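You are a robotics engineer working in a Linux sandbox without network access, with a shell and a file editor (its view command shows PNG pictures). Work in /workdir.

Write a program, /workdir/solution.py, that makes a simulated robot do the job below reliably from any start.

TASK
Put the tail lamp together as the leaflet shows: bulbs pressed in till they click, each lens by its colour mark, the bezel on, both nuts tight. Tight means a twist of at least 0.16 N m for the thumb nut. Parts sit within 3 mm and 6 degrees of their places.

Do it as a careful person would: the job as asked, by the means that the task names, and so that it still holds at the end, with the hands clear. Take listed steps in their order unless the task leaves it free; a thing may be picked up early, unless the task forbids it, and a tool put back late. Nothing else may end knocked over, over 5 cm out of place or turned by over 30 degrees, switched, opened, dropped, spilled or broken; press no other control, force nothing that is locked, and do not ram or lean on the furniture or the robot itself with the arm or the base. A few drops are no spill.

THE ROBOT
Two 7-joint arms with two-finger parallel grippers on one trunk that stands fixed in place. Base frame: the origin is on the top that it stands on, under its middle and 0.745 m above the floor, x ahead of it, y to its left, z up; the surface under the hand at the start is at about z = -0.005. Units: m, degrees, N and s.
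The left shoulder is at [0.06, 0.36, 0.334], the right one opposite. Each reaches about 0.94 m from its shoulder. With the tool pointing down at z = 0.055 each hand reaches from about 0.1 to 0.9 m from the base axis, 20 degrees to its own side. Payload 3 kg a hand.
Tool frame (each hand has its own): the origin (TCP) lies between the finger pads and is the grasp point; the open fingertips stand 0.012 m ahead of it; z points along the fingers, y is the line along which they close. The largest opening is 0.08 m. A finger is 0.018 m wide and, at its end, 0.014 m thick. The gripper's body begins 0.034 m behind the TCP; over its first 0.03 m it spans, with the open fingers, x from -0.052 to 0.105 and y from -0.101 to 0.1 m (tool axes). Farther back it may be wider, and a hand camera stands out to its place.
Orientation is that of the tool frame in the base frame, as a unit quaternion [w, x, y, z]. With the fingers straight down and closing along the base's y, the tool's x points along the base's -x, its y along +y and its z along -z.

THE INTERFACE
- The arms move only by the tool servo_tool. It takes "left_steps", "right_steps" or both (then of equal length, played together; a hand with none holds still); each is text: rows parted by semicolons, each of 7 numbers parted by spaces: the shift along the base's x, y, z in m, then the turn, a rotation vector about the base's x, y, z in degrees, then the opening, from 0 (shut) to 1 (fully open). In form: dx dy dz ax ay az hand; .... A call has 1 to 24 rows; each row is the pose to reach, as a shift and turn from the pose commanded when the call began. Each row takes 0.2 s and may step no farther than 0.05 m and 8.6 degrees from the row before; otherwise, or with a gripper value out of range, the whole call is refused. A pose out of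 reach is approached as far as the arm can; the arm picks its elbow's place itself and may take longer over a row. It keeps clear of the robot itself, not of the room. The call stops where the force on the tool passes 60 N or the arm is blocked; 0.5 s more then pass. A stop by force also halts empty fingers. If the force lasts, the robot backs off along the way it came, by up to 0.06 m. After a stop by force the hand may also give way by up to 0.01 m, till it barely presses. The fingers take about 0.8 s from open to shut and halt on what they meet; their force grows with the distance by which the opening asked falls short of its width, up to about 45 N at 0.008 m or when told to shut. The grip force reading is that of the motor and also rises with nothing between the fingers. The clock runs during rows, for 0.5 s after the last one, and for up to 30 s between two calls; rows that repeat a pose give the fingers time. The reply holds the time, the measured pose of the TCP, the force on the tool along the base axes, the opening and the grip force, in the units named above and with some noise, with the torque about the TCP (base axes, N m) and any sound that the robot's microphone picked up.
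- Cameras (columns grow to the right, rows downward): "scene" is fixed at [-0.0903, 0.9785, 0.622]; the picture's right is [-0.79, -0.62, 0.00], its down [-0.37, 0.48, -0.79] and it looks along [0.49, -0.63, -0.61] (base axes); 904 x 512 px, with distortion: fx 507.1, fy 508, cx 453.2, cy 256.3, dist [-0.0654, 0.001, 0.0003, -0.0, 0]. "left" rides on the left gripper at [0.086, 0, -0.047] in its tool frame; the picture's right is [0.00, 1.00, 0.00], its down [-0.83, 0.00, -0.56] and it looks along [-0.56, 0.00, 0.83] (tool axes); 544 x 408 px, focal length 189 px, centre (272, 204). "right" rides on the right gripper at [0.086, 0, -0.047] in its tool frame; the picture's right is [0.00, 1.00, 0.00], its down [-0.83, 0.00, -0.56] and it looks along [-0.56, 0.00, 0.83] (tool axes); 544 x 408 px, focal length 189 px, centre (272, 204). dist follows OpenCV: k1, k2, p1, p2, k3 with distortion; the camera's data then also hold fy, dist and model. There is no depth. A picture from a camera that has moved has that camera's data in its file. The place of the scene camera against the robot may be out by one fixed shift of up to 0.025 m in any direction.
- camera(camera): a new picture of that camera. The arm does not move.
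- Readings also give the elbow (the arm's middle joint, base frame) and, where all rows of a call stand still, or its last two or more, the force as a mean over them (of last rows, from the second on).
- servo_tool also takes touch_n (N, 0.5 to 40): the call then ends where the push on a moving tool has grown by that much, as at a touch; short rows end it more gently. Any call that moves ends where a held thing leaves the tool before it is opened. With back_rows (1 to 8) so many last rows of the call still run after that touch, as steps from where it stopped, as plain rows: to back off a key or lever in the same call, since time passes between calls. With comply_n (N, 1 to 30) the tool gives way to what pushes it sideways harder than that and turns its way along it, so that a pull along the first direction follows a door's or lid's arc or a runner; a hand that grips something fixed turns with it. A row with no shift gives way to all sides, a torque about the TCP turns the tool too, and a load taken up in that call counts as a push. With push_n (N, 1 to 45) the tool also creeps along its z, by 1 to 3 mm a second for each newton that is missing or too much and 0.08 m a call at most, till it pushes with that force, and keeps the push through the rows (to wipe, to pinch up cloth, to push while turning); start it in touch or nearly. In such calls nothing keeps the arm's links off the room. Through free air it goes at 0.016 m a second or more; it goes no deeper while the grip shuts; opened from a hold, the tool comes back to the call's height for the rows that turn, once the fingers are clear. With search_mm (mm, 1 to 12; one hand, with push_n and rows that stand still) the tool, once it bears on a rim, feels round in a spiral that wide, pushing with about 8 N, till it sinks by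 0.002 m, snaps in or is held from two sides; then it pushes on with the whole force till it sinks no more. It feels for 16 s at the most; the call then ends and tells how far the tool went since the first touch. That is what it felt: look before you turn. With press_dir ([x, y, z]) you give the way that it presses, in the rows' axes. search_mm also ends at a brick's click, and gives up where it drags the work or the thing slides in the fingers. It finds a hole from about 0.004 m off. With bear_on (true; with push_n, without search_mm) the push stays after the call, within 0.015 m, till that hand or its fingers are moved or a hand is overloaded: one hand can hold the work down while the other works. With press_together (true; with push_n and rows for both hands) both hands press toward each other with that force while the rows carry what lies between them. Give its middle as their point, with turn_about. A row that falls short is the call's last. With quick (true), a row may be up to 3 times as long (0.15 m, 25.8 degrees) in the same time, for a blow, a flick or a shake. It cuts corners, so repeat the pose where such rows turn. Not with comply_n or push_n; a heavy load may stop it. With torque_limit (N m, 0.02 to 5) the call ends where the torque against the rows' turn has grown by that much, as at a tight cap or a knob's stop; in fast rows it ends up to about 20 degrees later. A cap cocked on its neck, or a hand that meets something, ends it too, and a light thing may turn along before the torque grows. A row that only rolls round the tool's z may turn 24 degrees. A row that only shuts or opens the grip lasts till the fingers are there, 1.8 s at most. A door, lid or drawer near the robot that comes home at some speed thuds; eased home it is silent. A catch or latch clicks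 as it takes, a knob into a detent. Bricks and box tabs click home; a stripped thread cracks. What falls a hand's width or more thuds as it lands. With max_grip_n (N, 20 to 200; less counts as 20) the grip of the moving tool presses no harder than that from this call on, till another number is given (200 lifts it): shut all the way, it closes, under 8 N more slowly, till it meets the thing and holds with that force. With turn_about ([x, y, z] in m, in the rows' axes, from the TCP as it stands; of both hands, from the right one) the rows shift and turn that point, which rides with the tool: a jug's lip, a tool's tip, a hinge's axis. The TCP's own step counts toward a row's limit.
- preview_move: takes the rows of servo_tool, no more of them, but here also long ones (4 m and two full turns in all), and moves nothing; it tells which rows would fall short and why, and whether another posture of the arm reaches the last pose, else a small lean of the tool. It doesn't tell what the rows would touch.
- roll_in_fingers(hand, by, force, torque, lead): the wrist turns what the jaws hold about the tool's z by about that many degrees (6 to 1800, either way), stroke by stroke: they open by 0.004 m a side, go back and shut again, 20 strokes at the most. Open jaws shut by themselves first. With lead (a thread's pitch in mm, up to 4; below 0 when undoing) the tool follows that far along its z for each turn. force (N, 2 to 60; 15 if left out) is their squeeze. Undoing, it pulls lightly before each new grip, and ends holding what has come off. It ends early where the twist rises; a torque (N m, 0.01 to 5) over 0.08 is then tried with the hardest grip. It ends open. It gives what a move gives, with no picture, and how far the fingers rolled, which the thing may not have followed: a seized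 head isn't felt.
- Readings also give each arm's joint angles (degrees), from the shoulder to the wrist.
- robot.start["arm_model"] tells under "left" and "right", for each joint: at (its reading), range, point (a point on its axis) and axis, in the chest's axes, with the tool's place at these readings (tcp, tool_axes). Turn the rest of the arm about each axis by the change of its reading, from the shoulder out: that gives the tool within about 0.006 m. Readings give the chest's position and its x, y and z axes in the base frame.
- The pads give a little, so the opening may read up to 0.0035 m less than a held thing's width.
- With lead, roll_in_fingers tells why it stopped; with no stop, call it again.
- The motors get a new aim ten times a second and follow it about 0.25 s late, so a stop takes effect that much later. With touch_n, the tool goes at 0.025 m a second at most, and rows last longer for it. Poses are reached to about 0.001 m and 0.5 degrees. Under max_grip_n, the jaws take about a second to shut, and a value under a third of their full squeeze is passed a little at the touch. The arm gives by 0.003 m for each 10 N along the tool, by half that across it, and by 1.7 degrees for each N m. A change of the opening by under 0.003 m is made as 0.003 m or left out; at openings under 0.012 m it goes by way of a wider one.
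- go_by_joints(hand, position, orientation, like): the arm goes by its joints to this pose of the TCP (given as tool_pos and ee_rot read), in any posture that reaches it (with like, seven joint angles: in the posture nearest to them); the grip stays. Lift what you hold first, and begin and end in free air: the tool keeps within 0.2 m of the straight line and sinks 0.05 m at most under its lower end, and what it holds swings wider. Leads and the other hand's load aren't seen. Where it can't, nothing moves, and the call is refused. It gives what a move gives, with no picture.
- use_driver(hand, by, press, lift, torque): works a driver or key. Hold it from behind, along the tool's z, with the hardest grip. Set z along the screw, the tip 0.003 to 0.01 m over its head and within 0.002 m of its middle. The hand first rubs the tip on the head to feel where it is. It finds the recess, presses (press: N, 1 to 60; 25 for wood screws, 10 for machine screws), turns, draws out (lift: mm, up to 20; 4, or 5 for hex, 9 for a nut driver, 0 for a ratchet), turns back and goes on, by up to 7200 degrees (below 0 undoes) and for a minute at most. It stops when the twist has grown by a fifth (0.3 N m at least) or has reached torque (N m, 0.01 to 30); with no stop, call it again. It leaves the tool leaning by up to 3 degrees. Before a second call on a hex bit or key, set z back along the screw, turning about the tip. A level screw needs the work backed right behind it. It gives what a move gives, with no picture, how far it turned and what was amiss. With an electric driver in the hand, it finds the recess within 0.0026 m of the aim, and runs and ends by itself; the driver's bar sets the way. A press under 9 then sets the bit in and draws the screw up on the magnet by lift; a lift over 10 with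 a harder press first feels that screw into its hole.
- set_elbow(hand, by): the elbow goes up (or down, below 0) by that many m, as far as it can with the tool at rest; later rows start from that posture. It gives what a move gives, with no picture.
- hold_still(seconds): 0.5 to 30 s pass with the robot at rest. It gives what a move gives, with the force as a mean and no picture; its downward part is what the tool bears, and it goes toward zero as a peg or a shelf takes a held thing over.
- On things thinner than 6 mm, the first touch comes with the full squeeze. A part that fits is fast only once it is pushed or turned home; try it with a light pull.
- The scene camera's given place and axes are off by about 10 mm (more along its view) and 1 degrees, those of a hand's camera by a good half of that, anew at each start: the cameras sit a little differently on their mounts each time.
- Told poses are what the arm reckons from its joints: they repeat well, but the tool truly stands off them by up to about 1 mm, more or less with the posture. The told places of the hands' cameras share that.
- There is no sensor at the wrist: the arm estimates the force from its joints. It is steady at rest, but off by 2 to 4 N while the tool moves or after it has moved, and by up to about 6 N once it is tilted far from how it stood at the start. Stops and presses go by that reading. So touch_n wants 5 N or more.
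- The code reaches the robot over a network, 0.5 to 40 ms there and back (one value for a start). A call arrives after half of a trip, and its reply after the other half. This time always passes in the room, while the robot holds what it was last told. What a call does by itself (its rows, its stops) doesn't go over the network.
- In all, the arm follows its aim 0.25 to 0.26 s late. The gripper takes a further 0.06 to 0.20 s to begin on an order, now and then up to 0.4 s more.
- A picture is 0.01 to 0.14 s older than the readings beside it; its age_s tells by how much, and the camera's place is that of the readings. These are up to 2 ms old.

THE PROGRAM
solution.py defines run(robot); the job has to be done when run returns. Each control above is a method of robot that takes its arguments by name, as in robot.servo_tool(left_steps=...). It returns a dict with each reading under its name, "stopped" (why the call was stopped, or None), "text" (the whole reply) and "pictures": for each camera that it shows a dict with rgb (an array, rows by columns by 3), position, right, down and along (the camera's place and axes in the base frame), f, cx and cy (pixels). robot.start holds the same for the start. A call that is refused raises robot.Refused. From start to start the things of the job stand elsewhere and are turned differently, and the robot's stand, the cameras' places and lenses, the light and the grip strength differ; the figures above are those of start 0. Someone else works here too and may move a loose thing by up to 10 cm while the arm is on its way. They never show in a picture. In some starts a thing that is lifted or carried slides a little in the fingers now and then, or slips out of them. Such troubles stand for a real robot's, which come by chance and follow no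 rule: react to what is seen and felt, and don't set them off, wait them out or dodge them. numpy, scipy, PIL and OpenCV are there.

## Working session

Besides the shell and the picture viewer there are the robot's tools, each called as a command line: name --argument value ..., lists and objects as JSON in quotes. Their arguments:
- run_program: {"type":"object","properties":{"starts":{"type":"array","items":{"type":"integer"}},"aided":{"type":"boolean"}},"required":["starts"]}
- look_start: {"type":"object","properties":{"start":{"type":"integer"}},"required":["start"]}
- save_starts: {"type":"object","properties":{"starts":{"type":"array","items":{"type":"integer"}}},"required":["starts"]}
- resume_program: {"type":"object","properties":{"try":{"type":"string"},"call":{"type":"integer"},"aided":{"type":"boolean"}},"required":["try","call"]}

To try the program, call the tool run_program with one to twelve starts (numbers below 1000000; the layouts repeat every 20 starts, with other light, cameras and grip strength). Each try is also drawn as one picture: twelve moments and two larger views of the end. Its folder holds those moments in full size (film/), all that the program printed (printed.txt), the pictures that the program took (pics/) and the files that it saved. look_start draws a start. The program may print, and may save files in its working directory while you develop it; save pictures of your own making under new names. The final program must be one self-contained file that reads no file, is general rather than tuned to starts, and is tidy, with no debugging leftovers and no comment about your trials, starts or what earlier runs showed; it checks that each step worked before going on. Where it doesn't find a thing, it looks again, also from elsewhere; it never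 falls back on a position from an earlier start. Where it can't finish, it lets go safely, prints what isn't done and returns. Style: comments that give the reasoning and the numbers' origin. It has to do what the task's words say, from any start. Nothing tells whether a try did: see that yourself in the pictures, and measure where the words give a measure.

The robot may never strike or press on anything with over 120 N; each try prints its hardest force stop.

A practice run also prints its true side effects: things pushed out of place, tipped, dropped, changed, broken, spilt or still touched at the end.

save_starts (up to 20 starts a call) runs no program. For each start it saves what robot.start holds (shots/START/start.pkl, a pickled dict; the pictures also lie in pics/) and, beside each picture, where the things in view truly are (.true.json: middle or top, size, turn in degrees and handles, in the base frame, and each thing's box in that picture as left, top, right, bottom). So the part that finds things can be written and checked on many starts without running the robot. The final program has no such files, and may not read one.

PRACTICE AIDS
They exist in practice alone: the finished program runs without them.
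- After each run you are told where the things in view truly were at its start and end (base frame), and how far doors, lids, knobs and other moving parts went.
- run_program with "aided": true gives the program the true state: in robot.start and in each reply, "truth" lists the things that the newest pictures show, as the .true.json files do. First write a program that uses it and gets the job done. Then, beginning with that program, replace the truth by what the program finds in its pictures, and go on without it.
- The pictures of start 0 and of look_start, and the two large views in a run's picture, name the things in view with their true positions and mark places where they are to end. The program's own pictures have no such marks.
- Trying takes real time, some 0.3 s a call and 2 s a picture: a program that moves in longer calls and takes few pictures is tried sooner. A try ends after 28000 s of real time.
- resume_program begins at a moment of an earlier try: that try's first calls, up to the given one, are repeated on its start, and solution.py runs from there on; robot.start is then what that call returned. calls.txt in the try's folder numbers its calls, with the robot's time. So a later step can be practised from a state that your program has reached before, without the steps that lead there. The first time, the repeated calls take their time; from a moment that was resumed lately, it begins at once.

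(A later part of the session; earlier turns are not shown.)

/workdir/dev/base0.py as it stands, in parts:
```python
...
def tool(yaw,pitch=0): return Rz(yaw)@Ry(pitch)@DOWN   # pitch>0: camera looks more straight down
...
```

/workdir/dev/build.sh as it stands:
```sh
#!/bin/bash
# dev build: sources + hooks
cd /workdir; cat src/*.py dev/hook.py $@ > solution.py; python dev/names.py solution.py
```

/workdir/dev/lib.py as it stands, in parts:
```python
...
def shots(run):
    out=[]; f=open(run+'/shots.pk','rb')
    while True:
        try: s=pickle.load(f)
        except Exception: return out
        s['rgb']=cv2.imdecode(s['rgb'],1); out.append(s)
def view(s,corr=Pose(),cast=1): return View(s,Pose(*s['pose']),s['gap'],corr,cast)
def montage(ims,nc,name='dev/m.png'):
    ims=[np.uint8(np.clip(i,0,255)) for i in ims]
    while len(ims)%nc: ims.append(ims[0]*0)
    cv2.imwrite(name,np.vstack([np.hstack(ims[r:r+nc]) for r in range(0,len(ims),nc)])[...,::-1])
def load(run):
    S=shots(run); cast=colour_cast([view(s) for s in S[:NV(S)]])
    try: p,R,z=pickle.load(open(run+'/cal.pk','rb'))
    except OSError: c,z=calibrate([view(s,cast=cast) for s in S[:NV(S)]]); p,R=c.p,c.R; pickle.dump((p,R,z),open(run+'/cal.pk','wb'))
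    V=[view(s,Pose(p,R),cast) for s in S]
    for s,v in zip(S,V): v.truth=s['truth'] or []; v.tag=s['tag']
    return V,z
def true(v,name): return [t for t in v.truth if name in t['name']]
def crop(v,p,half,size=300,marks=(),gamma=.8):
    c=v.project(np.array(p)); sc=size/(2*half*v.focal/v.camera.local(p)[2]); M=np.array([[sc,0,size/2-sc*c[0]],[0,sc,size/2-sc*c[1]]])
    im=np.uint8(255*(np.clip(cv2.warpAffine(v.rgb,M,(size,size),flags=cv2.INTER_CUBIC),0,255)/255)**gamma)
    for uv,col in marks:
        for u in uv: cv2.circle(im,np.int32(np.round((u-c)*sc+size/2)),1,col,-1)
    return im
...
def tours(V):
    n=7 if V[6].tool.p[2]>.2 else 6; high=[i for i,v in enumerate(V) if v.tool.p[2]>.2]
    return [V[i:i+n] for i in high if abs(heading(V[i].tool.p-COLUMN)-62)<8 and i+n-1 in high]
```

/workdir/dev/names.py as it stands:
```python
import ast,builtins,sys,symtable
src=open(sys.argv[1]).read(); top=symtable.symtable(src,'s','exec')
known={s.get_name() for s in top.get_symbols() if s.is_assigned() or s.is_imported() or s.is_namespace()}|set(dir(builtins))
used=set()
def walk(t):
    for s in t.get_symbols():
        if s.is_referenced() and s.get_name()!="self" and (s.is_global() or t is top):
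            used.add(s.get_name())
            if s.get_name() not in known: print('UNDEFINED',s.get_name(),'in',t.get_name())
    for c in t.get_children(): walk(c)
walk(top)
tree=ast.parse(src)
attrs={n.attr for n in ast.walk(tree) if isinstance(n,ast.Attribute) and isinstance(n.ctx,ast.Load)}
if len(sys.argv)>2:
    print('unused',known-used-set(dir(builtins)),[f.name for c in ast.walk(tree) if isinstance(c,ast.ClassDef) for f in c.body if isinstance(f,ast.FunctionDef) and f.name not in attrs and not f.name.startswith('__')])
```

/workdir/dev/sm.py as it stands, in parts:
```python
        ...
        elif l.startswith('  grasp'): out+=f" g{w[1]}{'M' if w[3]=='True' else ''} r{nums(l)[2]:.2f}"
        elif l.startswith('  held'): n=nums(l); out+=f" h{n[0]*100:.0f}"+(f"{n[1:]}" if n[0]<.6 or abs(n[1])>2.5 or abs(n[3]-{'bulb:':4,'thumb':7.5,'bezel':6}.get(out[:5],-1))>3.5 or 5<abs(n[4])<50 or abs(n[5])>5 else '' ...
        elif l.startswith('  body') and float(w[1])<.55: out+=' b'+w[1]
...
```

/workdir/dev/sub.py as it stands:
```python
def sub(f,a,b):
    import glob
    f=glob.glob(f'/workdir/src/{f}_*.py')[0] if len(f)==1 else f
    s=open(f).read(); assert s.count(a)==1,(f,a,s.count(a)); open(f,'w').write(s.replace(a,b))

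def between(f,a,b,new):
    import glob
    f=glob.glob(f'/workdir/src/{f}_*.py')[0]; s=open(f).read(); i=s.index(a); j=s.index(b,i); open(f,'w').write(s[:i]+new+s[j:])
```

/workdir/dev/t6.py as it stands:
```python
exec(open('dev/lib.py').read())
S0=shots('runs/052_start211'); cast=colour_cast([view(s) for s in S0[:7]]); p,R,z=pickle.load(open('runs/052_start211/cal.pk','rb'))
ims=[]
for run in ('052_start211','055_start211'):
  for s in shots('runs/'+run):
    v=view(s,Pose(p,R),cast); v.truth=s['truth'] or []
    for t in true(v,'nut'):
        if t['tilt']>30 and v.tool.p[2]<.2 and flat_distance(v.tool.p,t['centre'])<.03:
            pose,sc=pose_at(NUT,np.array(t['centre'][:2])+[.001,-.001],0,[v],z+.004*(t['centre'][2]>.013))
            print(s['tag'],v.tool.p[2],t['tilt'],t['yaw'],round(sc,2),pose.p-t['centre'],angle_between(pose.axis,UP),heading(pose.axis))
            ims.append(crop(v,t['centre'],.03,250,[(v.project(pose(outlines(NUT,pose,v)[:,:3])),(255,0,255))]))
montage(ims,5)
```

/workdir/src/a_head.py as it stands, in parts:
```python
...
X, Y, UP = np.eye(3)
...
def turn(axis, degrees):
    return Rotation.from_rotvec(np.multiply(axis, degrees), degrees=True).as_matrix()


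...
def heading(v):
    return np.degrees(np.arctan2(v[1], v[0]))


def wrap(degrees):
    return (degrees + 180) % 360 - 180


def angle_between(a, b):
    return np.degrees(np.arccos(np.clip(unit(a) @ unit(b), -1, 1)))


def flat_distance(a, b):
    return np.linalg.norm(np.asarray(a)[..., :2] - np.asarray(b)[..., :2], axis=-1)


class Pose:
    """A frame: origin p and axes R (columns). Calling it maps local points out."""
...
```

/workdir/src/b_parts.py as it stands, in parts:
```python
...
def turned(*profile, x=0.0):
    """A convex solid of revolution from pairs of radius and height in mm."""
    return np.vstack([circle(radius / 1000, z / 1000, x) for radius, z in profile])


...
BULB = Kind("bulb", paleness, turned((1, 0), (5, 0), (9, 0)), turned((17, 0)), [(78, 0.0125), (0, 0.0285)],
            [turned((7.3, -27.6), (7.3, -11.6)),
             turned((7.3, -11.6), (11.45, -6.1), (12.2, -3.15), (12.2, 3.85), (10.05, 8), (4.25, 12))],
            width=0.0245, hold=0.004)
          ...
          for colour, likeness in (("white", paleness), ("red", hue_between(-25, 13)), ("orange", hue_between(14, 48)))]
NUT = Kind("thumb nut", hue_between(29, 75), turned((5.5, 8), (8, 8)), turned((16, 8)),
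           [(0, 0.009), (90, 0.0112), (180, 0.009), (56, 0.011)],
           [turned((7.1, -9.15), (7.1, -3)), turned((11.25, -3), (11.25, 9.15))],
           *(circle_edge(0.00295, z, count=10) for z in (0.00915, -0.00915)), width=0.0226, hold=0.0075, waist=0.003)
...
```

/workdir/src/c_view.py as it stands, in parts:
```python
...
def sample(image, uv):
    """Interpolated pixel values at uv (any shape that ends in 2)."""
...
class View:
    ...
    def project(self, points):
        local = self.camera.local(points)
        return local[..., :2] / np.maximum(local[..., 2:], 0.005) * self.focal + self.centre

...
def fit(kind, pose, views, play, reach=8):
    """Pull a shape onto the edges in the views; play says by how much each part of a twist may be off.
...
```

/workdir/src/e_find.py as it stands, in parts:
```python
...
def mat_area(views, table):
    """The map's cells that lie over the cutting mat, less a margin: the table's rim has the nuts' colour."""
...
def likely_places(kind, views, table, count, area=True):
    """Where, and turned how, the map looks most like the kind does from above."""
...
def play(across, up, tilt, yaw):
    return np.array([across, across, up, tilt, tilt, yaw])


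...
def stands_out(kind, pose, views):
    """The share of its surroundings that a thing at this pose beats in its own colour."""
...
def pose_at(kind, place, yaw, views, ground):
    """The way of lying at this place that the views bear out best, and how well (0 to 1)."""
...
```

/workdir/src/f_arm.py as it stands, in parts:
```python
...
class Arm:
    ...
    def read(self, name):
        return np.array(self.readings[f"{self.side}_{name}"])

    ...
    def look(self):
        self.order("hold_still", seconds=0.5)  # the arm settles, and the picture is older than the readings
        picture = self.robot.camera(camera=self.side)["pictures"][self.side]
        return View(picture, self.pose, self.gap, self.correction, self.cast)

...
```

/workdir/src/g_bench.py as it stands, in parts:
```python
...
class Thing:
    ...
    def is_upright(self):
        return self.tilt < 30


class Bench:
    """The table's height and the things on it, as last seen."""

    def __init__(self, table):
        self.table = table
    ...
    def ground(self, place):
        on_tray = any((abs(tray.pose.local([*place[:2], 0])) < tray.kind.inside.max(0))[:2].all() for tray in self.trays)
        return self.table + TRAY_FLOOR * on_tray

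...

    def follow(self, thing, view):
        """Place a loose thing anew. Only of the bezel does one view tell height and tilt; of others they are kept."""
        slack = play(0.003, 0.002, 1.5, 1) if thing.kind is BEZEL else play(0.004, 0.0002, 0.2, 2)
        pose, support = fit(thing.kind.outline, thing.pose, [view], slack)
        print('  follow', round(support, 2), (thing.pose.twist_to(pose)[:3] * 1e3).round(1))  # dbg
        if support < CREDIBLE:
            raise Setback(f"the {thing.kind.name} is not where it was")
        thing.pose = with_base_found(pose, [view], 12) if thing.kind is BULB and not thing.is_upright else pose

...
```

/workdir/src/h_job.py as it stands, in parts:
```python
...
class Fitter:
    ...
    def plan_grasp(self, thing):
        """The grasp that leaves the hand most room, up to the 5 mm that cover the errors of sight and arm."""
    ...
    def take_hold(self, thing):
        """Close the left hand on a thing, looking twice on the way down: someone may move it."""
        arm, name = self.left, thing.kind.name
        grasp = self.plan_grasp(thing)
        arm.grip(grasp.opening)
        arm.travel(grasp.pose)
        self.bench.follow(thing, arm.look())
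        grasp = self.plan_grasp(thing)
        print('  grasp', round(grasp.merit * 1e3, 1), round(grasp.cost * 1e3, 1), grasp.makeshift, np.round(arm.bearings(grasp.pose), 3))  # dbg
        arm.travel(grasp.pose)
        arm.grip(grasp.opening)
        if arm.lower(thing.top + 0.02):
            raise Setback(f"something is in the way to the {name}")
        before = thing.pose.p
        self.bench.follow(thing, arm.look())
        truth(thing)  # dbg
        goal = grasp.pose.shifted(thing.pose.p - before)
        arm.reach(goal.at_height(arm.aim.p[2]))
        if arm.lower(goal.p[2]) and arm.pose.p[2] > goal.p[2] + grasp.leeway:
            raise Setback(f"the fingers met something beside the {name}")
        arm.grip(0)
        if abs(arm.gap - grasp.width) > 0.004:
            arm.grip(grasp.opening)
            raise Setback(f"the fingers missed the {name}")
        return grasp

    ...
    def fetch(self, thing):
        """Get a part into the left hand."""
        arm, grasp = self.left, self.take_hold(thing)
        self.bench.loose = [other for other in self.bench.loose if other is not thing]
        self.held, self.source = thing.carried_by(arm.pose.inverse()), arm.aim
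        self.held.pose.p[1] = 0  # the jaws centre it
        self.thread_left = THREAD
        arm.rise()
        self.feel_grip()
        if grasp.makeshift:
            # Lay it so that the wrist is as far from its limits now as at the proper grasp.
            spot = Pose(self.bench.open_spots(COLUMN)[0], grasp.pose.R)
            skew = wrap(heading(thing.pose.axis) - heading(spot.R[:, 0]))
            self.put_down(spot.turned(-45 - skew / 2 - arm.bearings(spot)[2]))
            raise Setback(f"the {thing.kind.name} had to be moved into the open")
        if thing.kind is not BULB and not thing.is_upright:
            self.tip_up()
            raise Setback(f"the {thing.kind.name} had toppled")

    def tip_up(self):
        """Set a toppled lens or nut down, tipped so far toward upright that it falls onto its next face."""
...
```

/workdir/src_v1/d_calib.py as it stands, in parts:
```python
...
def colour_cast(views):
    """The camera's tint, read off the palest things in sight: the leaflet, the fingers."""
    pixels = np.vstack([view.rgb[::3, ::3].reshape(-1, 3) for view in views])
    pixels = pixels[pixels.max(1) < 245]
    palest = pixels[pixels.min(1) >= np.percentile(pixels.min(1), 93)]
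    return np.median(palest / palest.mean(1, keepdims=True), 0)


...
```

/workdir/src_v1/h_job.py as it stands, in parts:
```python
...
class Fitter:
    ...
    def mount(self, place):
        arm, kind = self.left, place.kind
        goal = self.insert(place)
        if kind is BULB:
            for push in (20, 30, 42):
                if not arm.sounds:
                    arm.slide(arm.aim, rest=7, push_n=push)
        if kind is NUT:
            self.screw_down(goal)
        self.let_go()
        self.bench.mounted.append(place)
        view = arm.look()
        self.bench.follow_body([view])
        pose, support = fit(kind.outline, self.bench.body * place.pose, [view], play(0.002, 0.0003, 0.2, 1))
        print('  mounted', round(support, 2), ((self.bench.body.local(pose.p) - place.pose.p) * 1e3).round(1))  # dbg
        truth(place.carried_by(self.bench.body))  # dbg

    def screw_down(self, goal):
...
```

View /workdir/dev/m.png

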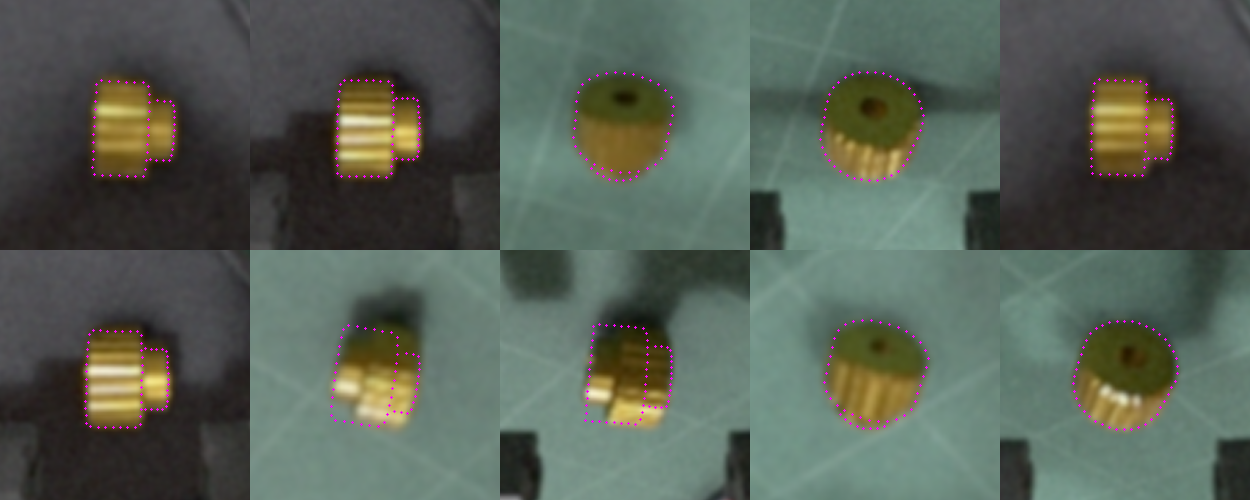

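```bash
cd /workdir && cat dev/tloose.py; sed -i 's/turned((5.5, 8), (8, 8)), turned((16, 8))/turned((5.5, 3), (8, 3)), turned((16, 3))/' src/b_parts.py && python dev/t6.py; cat > dev/t7.py <<'E'
# nut scores in tours and single inspect views, for two heights of the probe points
exec(open('dev/lib.py').read())
import io,contextlib
res={}
for run in sorted(glob.glob('runs/052_*')+glob.glob('runs/047_*')):
    V,z=load(run); row=[]
    for h in (8,3):
        NUT.inside=turned((5.5,h),(8,h)); NUT.outside=turned((16,h)); out=[]
        for T in tours(V)[:1]+tours(V)[-2:]:
            nuts={tuple(t['centre']):t for v in T for t in true(v,'nut')}
            P=likely_places(NUT,T,z,14,mat_area(T,z))
            for c,t in nuts.items():
                if c[2]-z>.03: continue
                k=np.argmin([flat_distance(p[0],c) for p in P])
                pose,sc=pose_at(NUT,P[k][0],0,T,z+.004*(c[2]-z>.012 if t['tilt']<30 else c[2]-z>.0135))
                out.append(f"{k}:{sc*100:.0f}{'T' if t['tilt']>30 else ''}{'!' if abs(angle_between(pose.axis,UP)-t['tilt'])>20 else ''}")
        ins=[]
        for v in V:
            for t in true(v,'nut'):
                if .08<v.tool.p[2]<.13 and t['centre'][2]-z>.03 and t['centre'][2]-z<.04 and flat_distance(v.tool.p,t['centre'])<.01:
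                    pose,s=fit(NUT,Pose(t['centre']),[v],play(.002,.0003,1,1)); ins.append(round(stands_out(NUT,pose,[v]),2))
        print(run[5:],h,' '.join(out),'|',*ins,flush=True)
E
python dev/t7.py
```

```text
# check the survey's sightings against the truth, for every tour in the runs
exec(open('dev/lib.py').read())
import io,contextlib
for run in sorted(sum((glob.glob('runs/'+a) for a in sys.argv[2:]),[])):
    V,z=load(run); high=[i for i,v in enumerate(V) if v.tool.p[2]>.2 ]; tours=[i for i in high if abs(heading(V[i].tool.p-COLUMN)-62)<8 and i+5 in high]
    tours=eval('tours'+sys.argv[1]); print(run[5:],end=' ')
    for i in tours:
        views=V[i:i+6]; b=Bench(z); o=io.StringIO(); T={(t['name'],tuple(t['centre'])):t for v in views for t in v.truth}.values()
        with contextlib.redirect_stdout(o): b.update(views)
        out=[]; lines=[l for l in o.getvalue().split('\n') if 'sight' in l]
        for th in b.loose:
            sc=[s for l in lines if th.kind.name in l for s,p,t in eval(l[l.index('['):]) if flat_distance(p,th.pose.p)<.001][0]
            c=[t for t in T if th.kind.name in t['name']]
            if not T:
                if th.kind is NUT or th.kind is LENSES[0]: out.append(f'{th.kind.name[:3]}{th.tilt:.0f}:{sc}')
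                continue
            t=min(c,key=lambda t:flat_distance(t['centre'],th.pose.p)); e=np.linalg.norm(th.pose([0,0,-.008*(th.kind is BULB)])-t['centre'])*1e3
            if e>4 or abs(t['tilt']-th.tilt)>10 or sc<.55 or (t['tilt']>10 and th.kind is not BULB): out.append(f"{th.kind.name[:3]}{th.tilt:.0f}/{t['tilt']}:{sc}"+(f' e{e:.0f}' if e>3 else ''))
        print(views[0].tag,len(b.loose),*out,end=' | ')
    print()
#821 0.0898 90 -31.0 0.69 [-0.002 -0.001  0.001] 89.9650324529339 58.11523581598867
#826 0.0469 90 -31.0 0.64 [-0.001 -0.     0.001] 89.91991213224212 57.946890678107145
#917 0.1149 90 18.0 0.71 [-0.    -0.002  0.001] 90.02066669869204 106.17156739663841
#923 0.043 90 18.0 0.67 [-0.001 -0.002  0.001] 90.01786951815704 103.0926673835714
#37 0.09 90 -31.0 0.68 [-0.001 -0.001  0.001] 89.97589796094385 56.574967192329154
#42 0.0469 90 -31.0 0.63 [-0.001 -0.     0.001] 89.93853094502767 56.41487678869154
#88 0.1146 90 28.0 0.37 [0.    0.    0.001] 90.06127504422855 -58.541640159647756
#94 0.0429 90 28.0 0.45 [-0.002 -0.     0.001] 90.05172515837312 -55.10818600655108
#126 0.1151 90 43.0 0.71 [ 0.001 -0.001  0.001] 90.02528670851825 133.57294218253458
#132 0.043 90 43.0 0.73 [ 0.001 -0.002  0.001] 90.03616642773284 133.56639900284395
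047_start203 8 1:69 0:75 1:69 0:75 1:70 0:74 | 1.0 1.0
047_start203 3 1:69 0:75 1:69 0:75 1:70 0:73 | 1.0 1.0
047_start204 8 1:83 0:92 1:83 0:92 0:84 1:86 | 1.0 1.0
047_start204 3 1:84 0:92 1:84 0:92 1:83 0:84 | 1.0 1.0
047_start206 8 1:82 0:93 1:82 0:87 0:80 1:85 | 1.0 1.0
047_start206 3 1:81 0:93 1:81 0:87 1:80 0:87 | 1.0 1.0
047_start208 8 1:77 0:78 1:72 0:79 1:73 0:79 | 1.0 1.0
047_start208 3 1:75 0:78 1:72 0:79 1:73 0:79 | 1.0 0.95
047_start209 8 1:67 0:72 1:65 0:71 1:67 0:69 |
047_start209 3 1:67 0:72 1:65 0:71 1:67 0:69 |
047_start210 8 1:73 0:76 1:74 0:75 1:74 0:83 |
047_start210 3 1:73 0:76 1:74 0:75 1:74 0:83 |
047_start211 8 1:67 0:70 1:67 0:66 1:68 0:70 |
047_start211 3 1:67 0:70 1:68 0:70 1:68 0:71 |
047_start212 8 1:76 0:78 1:75 0:78 0:77 | 1.0 1.0
047_start212 3 1:76 0:77 0:75 1:77 0:77 | 1.0 1.0
052_start207 8 1:79 0:74 0:81 1:77 | 1.0 0.0
052_start207 3 1:79 0:74 1:81 0:77 | 1.0 0.0
052_start209 8 1:68 0:72 1:68 0:72 0:64 | 0.0 1.0
052_start209 3 0:68 1:72 1:68 0:72 0:64 | 0.0 1.0
052_start210 8 0:75 1:80 1:75 0:82 1:73 0:84 | 1.0 1.0
052_start210 3 0:75 1:80 1:75 0:82 1:73 0:84 | 0.9 1.0
052_start211 8 1:70 0:72 0:38T 0:50T | 0.0
052_start211 3 1:70 0:73 0:45T 0:55T | 0.0
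052_start213 8 1:83 0:84 1:83 0:84 1:85 0:81 | 1.0 1.0
052_start213 3 1:82 0:84 1:82 0:84 1:85 0:81 | 1.0 1.0
052_start215 8 1:71 0:76 1:71 0:76 5:74 0:73 | 1.0 1.0
052_start215 3 1:70 0:76 1:70 0:76 2:73 0:73 | 1.0 1.0
052_start217 8 1:81 0:77 1:83 0:74 0:72 | 1.0 1.0
052_start217 3 1:81 0:77 1:84 0:74 0:72 | 1.0 1.0
052_start219 8 0:81 1:82 0:81 1:82 0:83 1:86 | 1.0 1.0
052_start219 3 1:81 0:80 1:81 0:80 1:83 0:89 | 1.0 1.0
```

```bash
cd /workdir && cat > dev/t8.py <<'E'
exec(open('dev/lib.py').read())
ims=[]
for run in ('052_start207','052_start209','052_start211'):
    V,z=load('runs/'+run)
    for v in V:
        for t in true(v,'nut'):
            if .08<v.tool.p[2]<.13 and .03<t['centre'][2]-z<.04 and flat_distance(v.tool.p,t['centre'])<.01:
                pose,s=fit(NUT,Pose(t['centre']),[v],play(.002,.0003,1,1)); print(run,v.tag,round(s,2),stands_out(NUT,pose,[v]),np.median(sample(v.rgb,v.project(pose(NUT.inside))),0))
                ims.append(crop(v,t['centre'],.03,250,gamma=1))
montage(ims,5)
S0=shots('runs/052_start211'); cast=colour_cast([view(s) for s in S0[:7]]); p,R,z=pickle.load(open('runs/052_start211/cal.pk','rb'))
for s in shots('runs/055_start211'):
    if s['tag'] in('#88','#94'):
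        v=view(s,Pose(p,R),cast); v.truth=s['truth']; t=[t for t in true(v,'nut') if t['tilt']>30][0]
        for way in (90,118,135,-45,-90):
            pose,sup=fit(NUT,Pose([*t['centre'][:2],z+.0112],turn(UP,way)@turn(Y,90)),[v],play(.004,.003,.3,20))
            print(s['tag'],way,round(heading(pose.axis)),round(sup,2),round(stands_out(NUT,pose,[v]),2),pose.p-t['centre'],pose.p[2]-z)
E
python dev/t8.py
```

```text
052_start207 #711 0.78 1.0 [245.345 210.784  92.886]
052_start207 #885 0.85 0.0 [251.653 244.911 230.898]
052_start209 #748 0.71 0.0 [238.126 238.568 189.565]
052_start209 #989 0.6 1.0 [86.365 55.803 15.538]
052_start211 #724 0.82 0.0 [237.915 245.235 231.646]
#88 90 120 0.69 0.92 [ 0.     0.001 -0.003] 0.008074580891723937
#88 118 123 0.72 0.91 [ 0.001  0.001 -0.003] 0.007814231274081951
#88 135 124 0.69 0.92 [ 0.     0.    -0.001] 0.009118625873893496
#88 -45 -55 0.62 0.82 [-0.003 -0.002 -0.002] 0.008716094245718533
#88 -90 -58 0.63 0.83 [-0.001 -0.    -0.001] 0.010028961072001326
#94 90 108 0.49 0.92 [ 0.002 -0.    -0.001] 0.009375940075716755
#94 118 122 0.63 0.92 [ 0.001  0.001 -0.002] 0.008687067146637159
#94 135 134 0.52 0.93 [-0.004 -0.001  0.002] 0.012950817248348748
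#94 -45 -54 0.6 0.86 [-0.002 -0.001  0.001] 0.012049872230102456
#94 -90 -102 0.37 1.0 [-0.002 -0.002  0.001] 0.011211643325355675
```

View /workdir/dev/m.png

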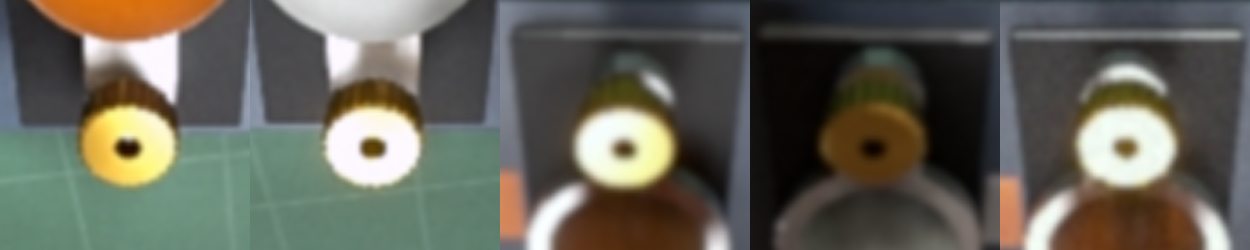

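```bash
cd /workdir && cat > dev/t6.py <<'E'
exec(open('dev/lib.py').read())
S0=shots('runs/052_start211'); cast=colour_cast([view(s) for s in S0[:7]]); p,R,z=pickle.load(open('runs/052_start211/cal.pk','rb'))
for run in ('052_start211','055_start211'):
  far=[]
  for s in shots('runs/'+run):
    v=view(s,Pose(p,R),cast); v.truth=s['truth'] or []
    if v.tool.p[2]>.2: far=(far+[v])[-7:]
    for t in true(v,'nut'):
        if t['tilt']>30 and v.tool.p[2]<.2 and flat_distance(v.tool.p,t['centre'])<.03:
          for vs in (far,[v]+far,[v,v]+far):
            pose,sc=pose_at(NUT,np.array(t['centre'][:2])+[.001,-.001],0,vs,z+.004*(t['centre'][2]>.013))
            print(s['tag'],len(vs),round(sc,2),round(angle_between(pose.axis,UP)),round(wrap(heading(pose.axis)-t['yaw']-90)),end=' | ')
          print()
E
python dev/t6.py
```

```text
#821 7 0.47 90 3 | #821 8 0.51 90 0 | #821 9 0.65 90 -1 | 
#826 7 0.47 90 3 | #826 8 0.45 90 0 | #826 9 0.59 90 0 | 
#917 7 0.54 90 -7 | #917 8 0.56 90 -3 | #917 9 0.64 90 -3 | 
#923 7 0.54 90 -7 | #923 8 0.57 90 -3 | #923 9 0.51 56 4 | 
#37 7 0.53 90 -2 | #37 8 0.65 90 -2 | #37 9 0.65 90 -1 | 
#42 7 0.53 90 -2 | #42 8 0.59 90 -1 | #42 9 0.58 90 -2 | 
#88 7 0.38 90 103 | #88 8 0.43 90 5 | #88 9 0.49 90 6 | 
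#94 7 0.38 90 103 | #94 8 0.42 90 104 | #94 9 0.29 90 -166 | 
#126 7 0.44 90 -4 | #126 8 0.48 90 -2 | #126 9 0.59 90 0 | 
#132 7 0.44 90 -4 | #132 8 0.49 90 -2 | #132 9 0.62 90 -1 | 
```

```bash
cd /workdir && python - <<'E'
exec(open('dev/sub.py').read())
sub('g','''        return self.tilt < 30
''','''        return self.tilt < 30

    @property
    def has_toppled(self):
        """For a bulb it is usual to lie on its side."""
        return self.kind is not BULB and not self.is_upright
''')
sub('g','''    def follow(self, thing, view):''','''    def reconsider(self, thing, view):
        """From afar it is hard to tell which way a part has toppled; a view from above it settles that."""
        thing.pose, _ = pose_at(thing.kind, thing.pose.p[:2], 0, [view, *self.views], self.ground(thing.pose.p))

    def follow(self, thing, view):''')
sub('h','''        self.bench.follow(thing, arm.look())
        grasp = self.plan_grasp(thing)
''','''        view = arm.look()
        if thing.has_toppled:
            self.bench.reconsider(thing, view)
        self.bench.follow(thing, view)
        grasp = self.plan_grasp(thing)
''')
sub('h',"if thing.kind is not BULB and not thing.is_upright:\n            self.tip_up()","if thing.has_toppled:\n            self.tip_up()")
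E
dev/build.sh
```

```text
(no output)
```

run_program --starts '[300,301,302,303,304,305,306,307,308,309]' --aided false

```text
start 300: the program ran to its end; ended at 1493 s after 970 calls; force stops 0; side effects: none; picture: runs/056_start300/film.png
truly, at the start (base frame, m): lamp body middle [0.313, 0.262, 0.014], turned -58.0 degrees; orange lens middle [0.332, 0.55, 0.023], turned -86.0 degrees; red lens middle [0.32, 0.72, 0.023], turned -86.0 degrees; white lens middle [0.336, 0.635, 0.023], turned -86.0 degrees; chrome bezel middle [0.392, -0.019, 0.01], turned 3.0 degrees; pearl bulb middle [0.2, 0.724, 0.01], turned -59.0 degrees; pearl bulb middle [0.281, 0.657, 0.01], turned -15.0 degrees; pearl bulb middle [0.172, 0.619, 0.01], turned 32.0 degrees; thumb nut middle [0.238, 0.53, 0.008], turned -86.0 degrees; tail lamp leaflet middle [0.557, 0.289, 0.128], turned -89.0 degrees; black parts tray middle [0.286, 0.632, 0.002], turned -86.0 degrees; black parts tray middle [0.394, -0.049, 0.002], turned -87.0 degrees
truly, at the end (base frame, m): lamp body middle [0.332, 0.261, 0.014], turned -68.0 degrees; orange lens middle [0.31, 0.313, 0.035], turned 65.0 degrees; red lens middle [0.332, 0.261, 0.035], turned -25.0 degrees; white lens middle [0.353, 0.21, 0.035], turned -154.0 degrees; chrome bezel middle [0.332, 0.262, 0.018], turned 112.0 degrees; thumb nut middle [0.372, 0.161, 0.031], turned 76.0 degrees; thumb nut middle [0.291, 0.361, 0.031], turned 103.0 degrees; black parts tray middle [0.286, 0.632, 0.002], turned -86.0 degrees; tail lamp leaflet middle [0.557, 0.289, 0.128], turned -89.0 degrees; red t-shirt middle [0.32, -0.281, 0.024], its own corners (two of the hem, then the upper outer ends) [[0.343, -0.29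, 0.001], [0.313, -0.278, 0.052], [0.22, -0.287, 0.0], [0.416, -0.271, 0.0]], the middle of its top edge [0.223, -0.202, 0.003], 23% lying open
calls 970 shots 92 cpu 63

start 301: the program ran to its end; ended at 1554 s after 1007 calls; force stops 0; side effects: none; picture: runs/056_start301/film.png
truly, at the start (base frame, m): lamp body middle [0.275, 0.348, 0.01], turned 146.0 degrees; orange lens middle [0.341, 0.556, 0.019], turned -83.0 degrees; red lens middle [0.322, 0.725, 0.019], turned -83.0 degrees; white lens middle [0.341, 0.642, 0.019], turned -83.0 degrees; chrome bezel middle [0.375, -0.016, 0.006], turned 8.0 degrees; pearl bulb middle [0.251, 0.719, 0.007], turned -129.0 degrees; pearl bulb middle [0.198, 0.668, 0.007], turned 43.0 degrees; pearl bulb middle [0.18, 0.606, 0.007], turned 54.0 degrees; thumb nut middle [0.248, 0.532, 0.004], turned -83.0 degrees; thumb nut middle [0.365, -0.093, 0.004], turned -82.0 degrees; tail lamp leaflet middle [0.575, 0.305, 0.124], turned -81.0 degrees; black parts tray middle [0.379, -0.046, -0.002], turned -82.0 degrees; black parts tray middle [0.291, 0.636, -0.002], turned -83.0 degrees
truly, at the end (base frame, m): lamp body middle [0.315, 0.348, 0.01], turned 112.0 degrees; orange lens middle [0.336, 0.295, 0.031], turned 68.0 degrees; red lens middle [0.315, 0.347, 0.031], turned -12.0 degrees; white lens middle [0.294, 0.399, 0.031], turned 26.0 degrees; chrome bezel middle [0.315, 0.347, 0.014], turned -68.0 degrees; thumb nut middle [0.274, 0.448, 0.027], turned -100.0 degrees; thumb nut middle [0.355, 0.247, 0.027], turned -62.0 degrees; black parts tray middle [0.291, 0.636, -0.002], turned -83.0 degrees; tail lamp leaflet middle [0.575, 0.305, 0.124], turned -81.0 degrees
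calls 1007 shots 78 cpu 46

start 302: the program ran to its end; ended at 1434 s after 936 calls; force stops 0; side effects: none; picture: runs/056_start302/film.png
truly, at the start (base frame, m): lamp body middle [0.316, 0.247, 0.015], turned 159.0 degrees; orange lens middle [0.334, 0.466, 0.023], turned -84.0 degrees; red lens middle [0.315, 0.635, 0.023], turned -84.0 degrees; white lens middle [0.334, 0.552, 0.023], turned -84.0 degrees; chrome bezel middle [0.329, -0.051, 0.011], turned 4.0 degrees; pearl bulb middle [0.244, 0.649, 0.011], turned -92.0 degrees; pearl bulb middle [0.28, 0.548, 0.011], turned -23.0 degrees; pearl bulb middle [0.216, 0.517, 0.011], turned -157.0 degrees; thumb nut middle [0.241, 0.443, 0.009], turned -84.0 degrees; thumb nut middle [0.315, -0.127, 0.009], turned -86.0 degrees; tail lamp leaflet middle [0.571, 0.201, 0.128], turned -84.0 degrees; black parts tray middle [0.285, 0.546, 0.003], turned -84.0 degrees; black parts tray middle [0.332, -0.081, 0.003], turned -86.0 degrees
truly, at the end (base frame, m): lamp body middle [0.334, 0.247, 0.015], turned 114.0 degrees; orange lens middle [0.357, 0.196, 0.035], turned 68.0 degrees; red lens middle [0.334, 0.247, 0.035], turned 69.0 degrees; white lens middle [0.312, 0.298, 0.035], turned -161.0 degrees; chrome bezel middle [0.334, 0.247, 0.019], turned -67.0 degrees; thumb nut middle [0.291, 0.346, 0.032], turned 139.0 degrees; thumb nut middle [0.378, 0.148, 0.032], turned -48.0 degrees; black parts tray middle [0.285, 0.546, 0.003], turned -84.0 degrees; red t-shirt middle [0.369, -0.33, 0.024], its own corners (two of the hem, then the upper outer ends) [[0.392, -0.338, 0.001], [0.361, -0.327, 0.052], [0.269, -0.34, 0.001], [0.464, -0.316, 0.001]], the middle of its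 top edge [0.268, -0.255, 0.003], 23% lying open; shallow basket middle [0.369, -0.317, 0.021], turned 7.0 degrees
calls 936 shots 86 cpu 67

start 303: the program ran to its end; ended at 1334 s after 839 calls; force stops 0; side effects: none; picture: runs/056_start303/film.png
truly, at the start (base frame, m): lamp body middle [0.35, 0.276, 0.017], turned -81.0 degrees; orange lens middle [0.34, 0.477, 0.026], turned -83.0 degrees; red lens middle [0.319, 0.646, 0.026], turned -83.0 degrees; white lens middle [0.34, 0.563, 0.026], turned -83.0 degrees; chrome bezel middle [0.437, -0.078, 0.013], turned 4.0 degrees; pearl bulb middle [0.168, 0.634, 0.014], turned -37.0 degrees; pearl bulb middle [0.177, 0.571, 0.014], turned -118.0 degrees; pearl bulb middle [0.215, 0.495, 0.014], turned 132.0 degrees; thumb nut middle [0.267, 0.453, 0.011], turned -163.0 degrees; thumb nut middle [0.422, -0.154, 0.011], turned -86.0 degrees; tail lamp leaflet middle [0.582, 0.24, 0.131], turned -83.0 degrees; black parts tray middle [0.439, -0.108, 0.005], turned -86.0 degrees; black parts tray middle [0.29, 0.556, 0.005], turned -83.0 degrees
truly, at the end (base frame, m): lamp body middle [0.349, 0.277, 0.017], turned -82.0 degrees; orange lens middle [0.341, 0.332, 0.038], turned -125.0 degrees; red lens middle [0.349, 0.277, 0.038], turned -5.0 degrees; white lens middle [0.358, 0.221, 0.038], turned -155.0 degrees; chrome bezel middle [0.35, 0.277, 0.021], turned -82.0 degrees; thumb nut middle [0.365, 0.17, 0.034], turned -32.0 degrees; thumb nut middle [0.333, 0.383, 0.034], turned 103.0 degrees; black parts tray middle [0.29, 0.556, 0.005], turned -83.0 degrees; red t-shirt middle [0.373, -0.354, 0.027], its own corners (two of the hem, then the upper outer ends) [[0.396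, -0.362, 0.004], [0.366, -0.351, 0.055], [0.274, -0.365, 0.003], [0.468, -0.339, 0.003]], the middle of its top edge [0.272, -0.28, 0.006], 23% lying open; shallow basket middle [0.373, -0.34, 0.023], turned 7.0 degrees
calls 839 shots 74 cpu 48

start 304: the program ran to its end; ended at 1172 s after 740 calls; force stops 0; side effects: none; picture: runs/056_start304/film.png
truly, at the start (base frame, m): lamp body middle [0.323, 0.175, 0.012], turned 51.0 degrees; orange lens middle [0.385, 0.409, 0.02], turned -88.0 degrees; red lens middle [0.38, 0.579, 0.02], turned -88.0 degrees; white lens middle [0.392, 0.494, 0.02], turned -88.0 degrees; chrome bezel middle [0.336, -0.155, 0.008], turned 1.0 degrees; pearl bulb middle [0.264, 0.57, 0.008], turned 87.0 degrees; pearl bulb middle [0.3, 0.54, 0.008], turned 146.0 degrees; pearl bulb middle [0.231, 0.51, 0.008], turned 134.0 degrees; thumb nut middle [0.245, 0.389, 0.006], turned 25.0 degrees; tail lamp leaflet middle [0.603, 0.068, 0.125], turned -90.0 degrees; black parts tray middle [0.342, 0.493, 0.0], turned -88.0 degrees; black parts tray middle [0.336, -0.185, 0.0], turned -89.0 degrees
truly, at the end (base frame, m): lamp body middle [0.321, 0.175, 0.012], turned 51.0 degrees; orange lens middle [0.287, 0.132, 0.032], turned -178.0 degrees; red lens middle [0.322, 0.175, 0.032], turned -178.0 degrees; white lens middle [0.357, 0.219, 0.032], turned 159.0 degrees; chrome bezel middle [0.322, 0.175, 0.016], turned 51.0 degrees; thumb nut middle [0.389, 0.26, 0.029], turned 24.0 degrees; thumb nut middle [0.254, 0.091, 0.029], turned -115.0 degrees; black parts tray middle [0.342, 0.493, 0.0], turned -88.0 degrees; red t-shirt middle [0.338, -0.421, 0.022], its own corners (two of the hem,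 then the upper outer ends) [[0.36, -0.431, -0.002], [0.331, -0.418, 0.049], [0.238, -0.423, -0.002], [0.434, -0.415, -0.002]], the middle of its top edge [0.244, -0.338, 0.0], 23% lying open; shallow basket middle [0.339, -0.408, 0.018], turned 2.0 degrees
calls 740 shots 68 cpu 37

start 305: the program ran to its end; ended at 1144 s after 721 calls; force stops 0; side effects: none; picture: runs/056_start305/film.png
truly, at the start (base frame, m): lamp body middle [0.328, 0.159, 0.014], turned -135.0 degrees; orange lens middle [0.461, 0.455, 0.023], turned -96.0 degrees; red lens middle [0.477, 0.624, 0.023], turned -96.0 degrees; white lens middle [0.479, 0.538, 0.023], turned -96.0 degrees; chrome bezel middle [0.343, -0.086, 0.01], turned -2.0 degrees; pearl bulb middle [0.399, 0.661, 0.01], turned 160.0 degrees; pearl bulb middle [0.366, 0.555, 0.01], turned -10.0 degrees; pearl bulb middle [0.371, 0.514, 0.02], turned -96.0 degrees; thumb nut middle [0.365, 0.451, 0.008], turned -96.0 degrees; thumb nut middle [0.321, -0.16, 0.008], turned -92.0 degrees; tail lamp leaflet middle [0.637, 0.154, 0.128], turned -94.0 degrees; black parts tray middle [0.429, 0.543, 0.002], turned -96.0 degrees; black parts tray middle [0.342, -0.115, 0.002], turned -92.0 degrees
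truly, at the end (base frame, m): lamp body middle [0.327, 0.159, 0.014], turned -135.0 degrees; orange lens middle [0.367, 0.198, 0.035], turned 169.0 degrees; red lens middle [0.327, 0.158, 0.035], turned -171.0 degrees; white lens middle [0.288, 0.119, 0.035], turned 148.0 degrees; chrome bezel middle [0.328, 0.159, 0.018], turned 45.0 degrees; thumb nut middle [0.251, 0.082, 0.031], turned 179.0 degrees; thumb nut middle [0.403, 0.235, 0.031], turned -125.0 degrees; black parts tray middle [0.429, 0.543, 0.002], turned -96.0 degrees; red t-shirt middle [0.31, -0.363, 0.024], its own corners (two of the hem, then the upper outer ends) [[0.331, -0.375, 0.001], [0.303, -0.359, 0.052], [0.211, -0.352, 0.0], [0.406, -0.369, 0.0]], the middle of its top edge [0.228, -0.268, 0.003], 23% lying open; shallow basket middle [0.313, -0.35, 0.02], turned -6.0 degrees
calls 721 shots 64 cpu 36

start 306: the program ran to its end; ended at 1255 s after 788 calls; force stops 0; side effects: none; picture: runs/056_start306/film.png
truly, at the start (base frame, m): lamp body middle [0.303, 0.14, 0.014], turned 46.0 degrees; orange lens middle [0.363, 0.35, 0.022], turned -94.0 degrees; red lens middle [0.376, 0.52, 0.022], turned -94.0 degrees; white lens middle [0.38, 0.434, 0.022], turned -94.0 degrees; chrome bezel middle [0.334, -0.17, 0.01], turned -18.0 degrees; pearl bulb middle [0.222, 0.514, 0.01], turned -132.0 degrees; pearl bulb middle [0.301, 0.488, 0.01], turned 118.0 degrees; pearl bulb middle [0.233, 0.456, 0.01], turned 52.0 degrees; thumb nut middle [0.268, 0.344, 0.008], turned -94.0 degrees; tail lamp leaflet middle [0.61, 0.1, 0.127], turned -88.0 degrees; black parts tray middle [0.33, 0.438, 0.002], turned -94.0 degrees; black parts tray middle [0.325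, -0.198, 0.002], turned -108.0 degrees
truly, at the end (base frame, m): lamp body middle [0.301, 0.141, 0.014], turned 46.0 degrees; orange lens middle [0.262, 0.101, 0.034], turned 170.0 degrees; red lens middle [0.301, 0.141, 0.034], turned 170.0 degrees; white lens middle [0.34, 0.181, 0.034], turned 158.0 degrees; chrome bezel middle [0.301, 0.141, 0.018], turned -134.0 degrees; thumb nut middle [0.226, 0.064, 0.031], turned -170.0 degrees; thumb nut middle [0.377, 0.219, 0.031], turned -142.0 degrees; red t-shirt middle [0.341, -0.469, 0.023], its own corners (two of the hem, then the upper outer ends) [[0.363, -0.479, 0.0], [0.333, -0.465, 0.051], [0.24, -0.47, 0.0], [0.436, -0.463, 0.0]], the middle of its top edge [0.247, -0.385, 0.002], 23% lying open; shallow basket middle [0.342, -0.455, 0.02], turned 2.0 degrees; black parts tray middle [0.33, 0.438, 0.002], turned -94.0 degrees
calls 788 shots 73 cpu 50

start 307: the program ran to its end; ended at 1377 s after 876 calls; force stops 0; side effects: none; picture: runs/056_start307/film.png
truly, at the start (base frame, m): lamp body middle [0.311, 0.12, 0.015], turned 166.0 degrees; orange lens middle [0.45, 0.356, 0.023], turned -96.0 degrees; red lens middle [0.467, 0.525, 0.023], turned -96.0 degrees; white lens middle [0.468, 0.44, 0.023], turned -96.0 degrees; chrome bezel middle [0.308, -0.194, 0.011], turned -4.0 degrees; pearl bulb middle [0.35, 0.53, 0.011], turned -103.0 degrees; pearl bulb middle [0.402, 0.488, 0.011], turned -113.0 degrees; pearl bulb middle [0.292, 0.409, 0.011], turned -161.0 degrees; thumb nut middle [0.354, 0.353, 0.009], turned -96.0 degrees; black parts tray middle [0.418, 0.445, 0.003], turned -96.0 degrees; tail lamp leaflet middle [0.616, 0.037, 0.128], turned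 -101.0 degrees
truly, at the end (base frame, m): lamp body middle [0.311, 0.12, 0.015], turned 166.0 degrees; orange lens middle [0.365, 0.106, 0.035], turned -60.0 degrees; red lens middle [0.311, 0.12, 0.035], turned -60.0 degrees; white lens middle [0.257, 0.134, 0.035], turned 100.0 degrees; chrome bezel middle [0.311, 0.12, 0.018], turned 166.0 degrees; thumb nut middle [0.416, 0.094, 0.031], turned 130.0 degrees; thumb nut middle [0.206, 0.146, 0.032], turned -173.0 degrees; red t-shirt middle [0.296, -0.461, 0.024], its own corners (two of the hem, then the upper outer ends) [[0.317, -0.474, 0.001], [0.289, -0.457, 0.052], [0.196, -0.45, 0.001], [0.392, -0.467, 0.001]], the middle of its top edge [0.214, -0.366, 0.003], 23% lying open; shallow basket middle [0.299, -0.448, 0.021], turned -6.0 degrees; black parts tray middle [0.418, 0.445, 0.003], turned -96.0 degrees
calls 876 shots 83 cpu 62

start 308: the program ran to its end; ended at 1366 s after 877 calls; force stops 0; side effects: none; picture: runs/056_start308/film.png
truly, at the start (base frame, m): lamp body middle [0.29, 0.356, 0.01], turned 153.0 degrees; orange lens middle [0.355, 0.546, 0.018], turned -87.0 degrees; red lens middle [0.345, 0.716, 0.018], turned -87.0 degrees; white lens middle [0.36, 0.631, 0.018], turned -87.0 degrees; chrome bezel middle [0.339, -0.023, 0.006], turned 6.0 degrees; pearl bulb middle [0.212, 0.704, 0.006], turned 136.0 degrees; pearl bulb middle [0.3, 0.658, 0.006], turned 6.0 degrees; pearl bulb middle [0.233, 0.593, 0.006], turned 110.0 degrees; thumb nut middle [0.26, 0.527, 0.004], turned -87.0 degrees; thumb nut middle [0.328, -0.1, 0.004], turned -84.0 degrees; tail lamp leaflet middle [0.579, 0.293, 0.123], turned -87.0 degrees; black parts tray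 middle [0.31, 0.628, -0.002], turned -87.0 degrees; black parts tray middle [0.343, -0.053, -0.002], turned -84.0 degrees
truly, at the end (base frame, m): lamp body middle [0.331, 0.345, 0.01], turned 118.0 degrees; orange lens middle [0.357, 0.296, 0.03], turned 71.0 degrees; red lens middle [0.331, 0.345, 0.03], turned -29.0 degrees; white lens middle [0.304, 0.394, 0.03], turned 30.0 degrees; chrome bezel middle [0.331, 0.344, 0.014], turned -62.0 degrees; thumb nut middle [0.28, 0.44, 0.027], turned -104.0 degrees; thumb nut middle [0.382, 0.25, 0.027], turned -54.0 degrees; black parts tray middle [0.31, 0.628, -0.002], turned -87.0 degrees; red t-shirt middle [0.331, -0.285, 0.019], its own corners (two of the hem, then the upper outer ends) [[0.353, -0.295, -0.004], [0.323, -0.282, 0.047], [0.23, -0.29, -0.004], [0.426, -0.277, -0.004]], the middle of its top edge [0.234, -0.204, -0.002], 23% lying open
calls 877 shots 68 cpu 38

start 309: the program ran to its end; ended at 1558 s after 1016 calls; force stops 0; side effects: none; picture: runs/056_start309/film.png
truly, at the start (base frame, m): lamp body middle [0.312, 0.223, 0.015], turned 44.0 degrees; orange lens middle [0.314, 0.548, 0.024], turned -82.0 degrees; red lens middle [0.291, 0.716, 0.024], turned -82.0 degrees; white lens middle [0.312, 0.633, 0.024], turned -82.0 degrees; chrome bezel middle [0.323, -0.033, 0.011], turned 11.0 degrees; pearl bulb middle [0.207, 0.688, 0.012], turned 7.0 degrees; pearl bulb middle [0.204, 0.649, 0.021], turned -82.0 degrees; pearl bulb middle [0.245, 0.599, 0.012], turned 115.0 degrees; thumb nut middle [0.243, 0.457, 0.005], turned -6.0 degrees; thumb nut middle [0.318, -0.11, 0.009], turned -79.0 degrees; tail lamp leaflet middle [0.577, 0.242, 0.129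], turned -80.0 degrees; black parts tray middle [0.263, 0.626, 0.003], turned -82.0 degrees; black parts tray middle [0.329, -0.062, 0.003], turned -79.0 degrees
truly, at the end (base frame, m): lamp body middle [0.304, 0.222, 0.015], turned 48.0 degrees; orange lens middle [0.267, 0.181, 0.036], turned -178.0 degrees; red lens middle [0.304, 0.222, 0.036], turned -85.0 degrees; white lens middle [0.342, 0.264, 0.036], turned -35.0 degrees; chrome bezel middle [0.304, 0.223, 0.019], turned -132.0 degrees; thumb nut middle [0.376, 0.303, 0.032], turned -35.0 degrees; thumb nut middle [0.233, 0.142, 0.032], turned 76.0 degrees; black parts tray middle [0.263, 0.626, 0.003], turned -82.0 degrees; red t-shirt middle [0.366, -0.297, 0.025], its own corners (two of the hem, then the upper outer ends) [[0.388, -0.305, 0.002], [0.358, -0.295, 0.053], [0.266, -0.309, 0.001], [0.46, -0.282, 0.001]], the middle of its top edge [0.263, -0.224, 0.004], 23% lying open
calls 1016 shots 91 cpu 65
```

```bash
cd /workdir && sed -i "s/'bezel':6/'bezel':2/" dev/sm.py && cat > dev/s.sh <<'E'
#!/bin/bash
python /workdir/dev/sm.py "$1*" | grep -E "^---|Not f|The tail|!|\[#|SEARCH" | grep -v 'moved into the open' | cut -c1-${2:-300}
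E
chmod +x dev/s.sh; dev/s.sh 056
```

```text
--- 056_start300
bulb: fo0.27 !#195 the bulb is not where it was.
thumb: g6.6 r0.55 h78 h74 s5.7.1XXX F69/3.9 F90/4.9 !#604 the thumb nut is not seen on its seat.
The tail lamp is assembled.
--- 056_start301
bezel: g3.8 r0.49 [#493 LEFT TOOL] !#507 the bezel has slipped out of the fingers.
The tail lamp is assembled.
--- 056_start302
bulb: g6.5 r0.28 g1.6 r0.29 h74[-0.0, -0.1, 3.8, 49.2, 27.4] !#92 go_by_joints was refused: it found no way there; nothing move
The tail lamp is assembled.
--- 056_start303
red: g6.4 r0.39 fo0.15 !#355 the red lens is not where it was.
The tail lamp is assembled.
--- 056_start304
The tail lamp is assembled.
--- 056_start305
The tail lamp is assembled.
--- 056_start306
bulb: fo0.23 !#169 the bulb is not where it was.
bezel: g3.9 r0.60 h78 h79 h62 s27.3 s6.3 s7.1 SEARCH[4.5, -0.7, -1.4] F77/0.4
The tail lamp is assembled.
--- 056_start307
The tail lamp is assembled.
--- 056_start308
The tail lamp is assembled.
--- 056_start309
thumb: g6.6 r0.54 h71 h77 s5.4......................oooooXXooooooXXo !#717 the nut did not come tight.
The tail lamp is assembled.
```

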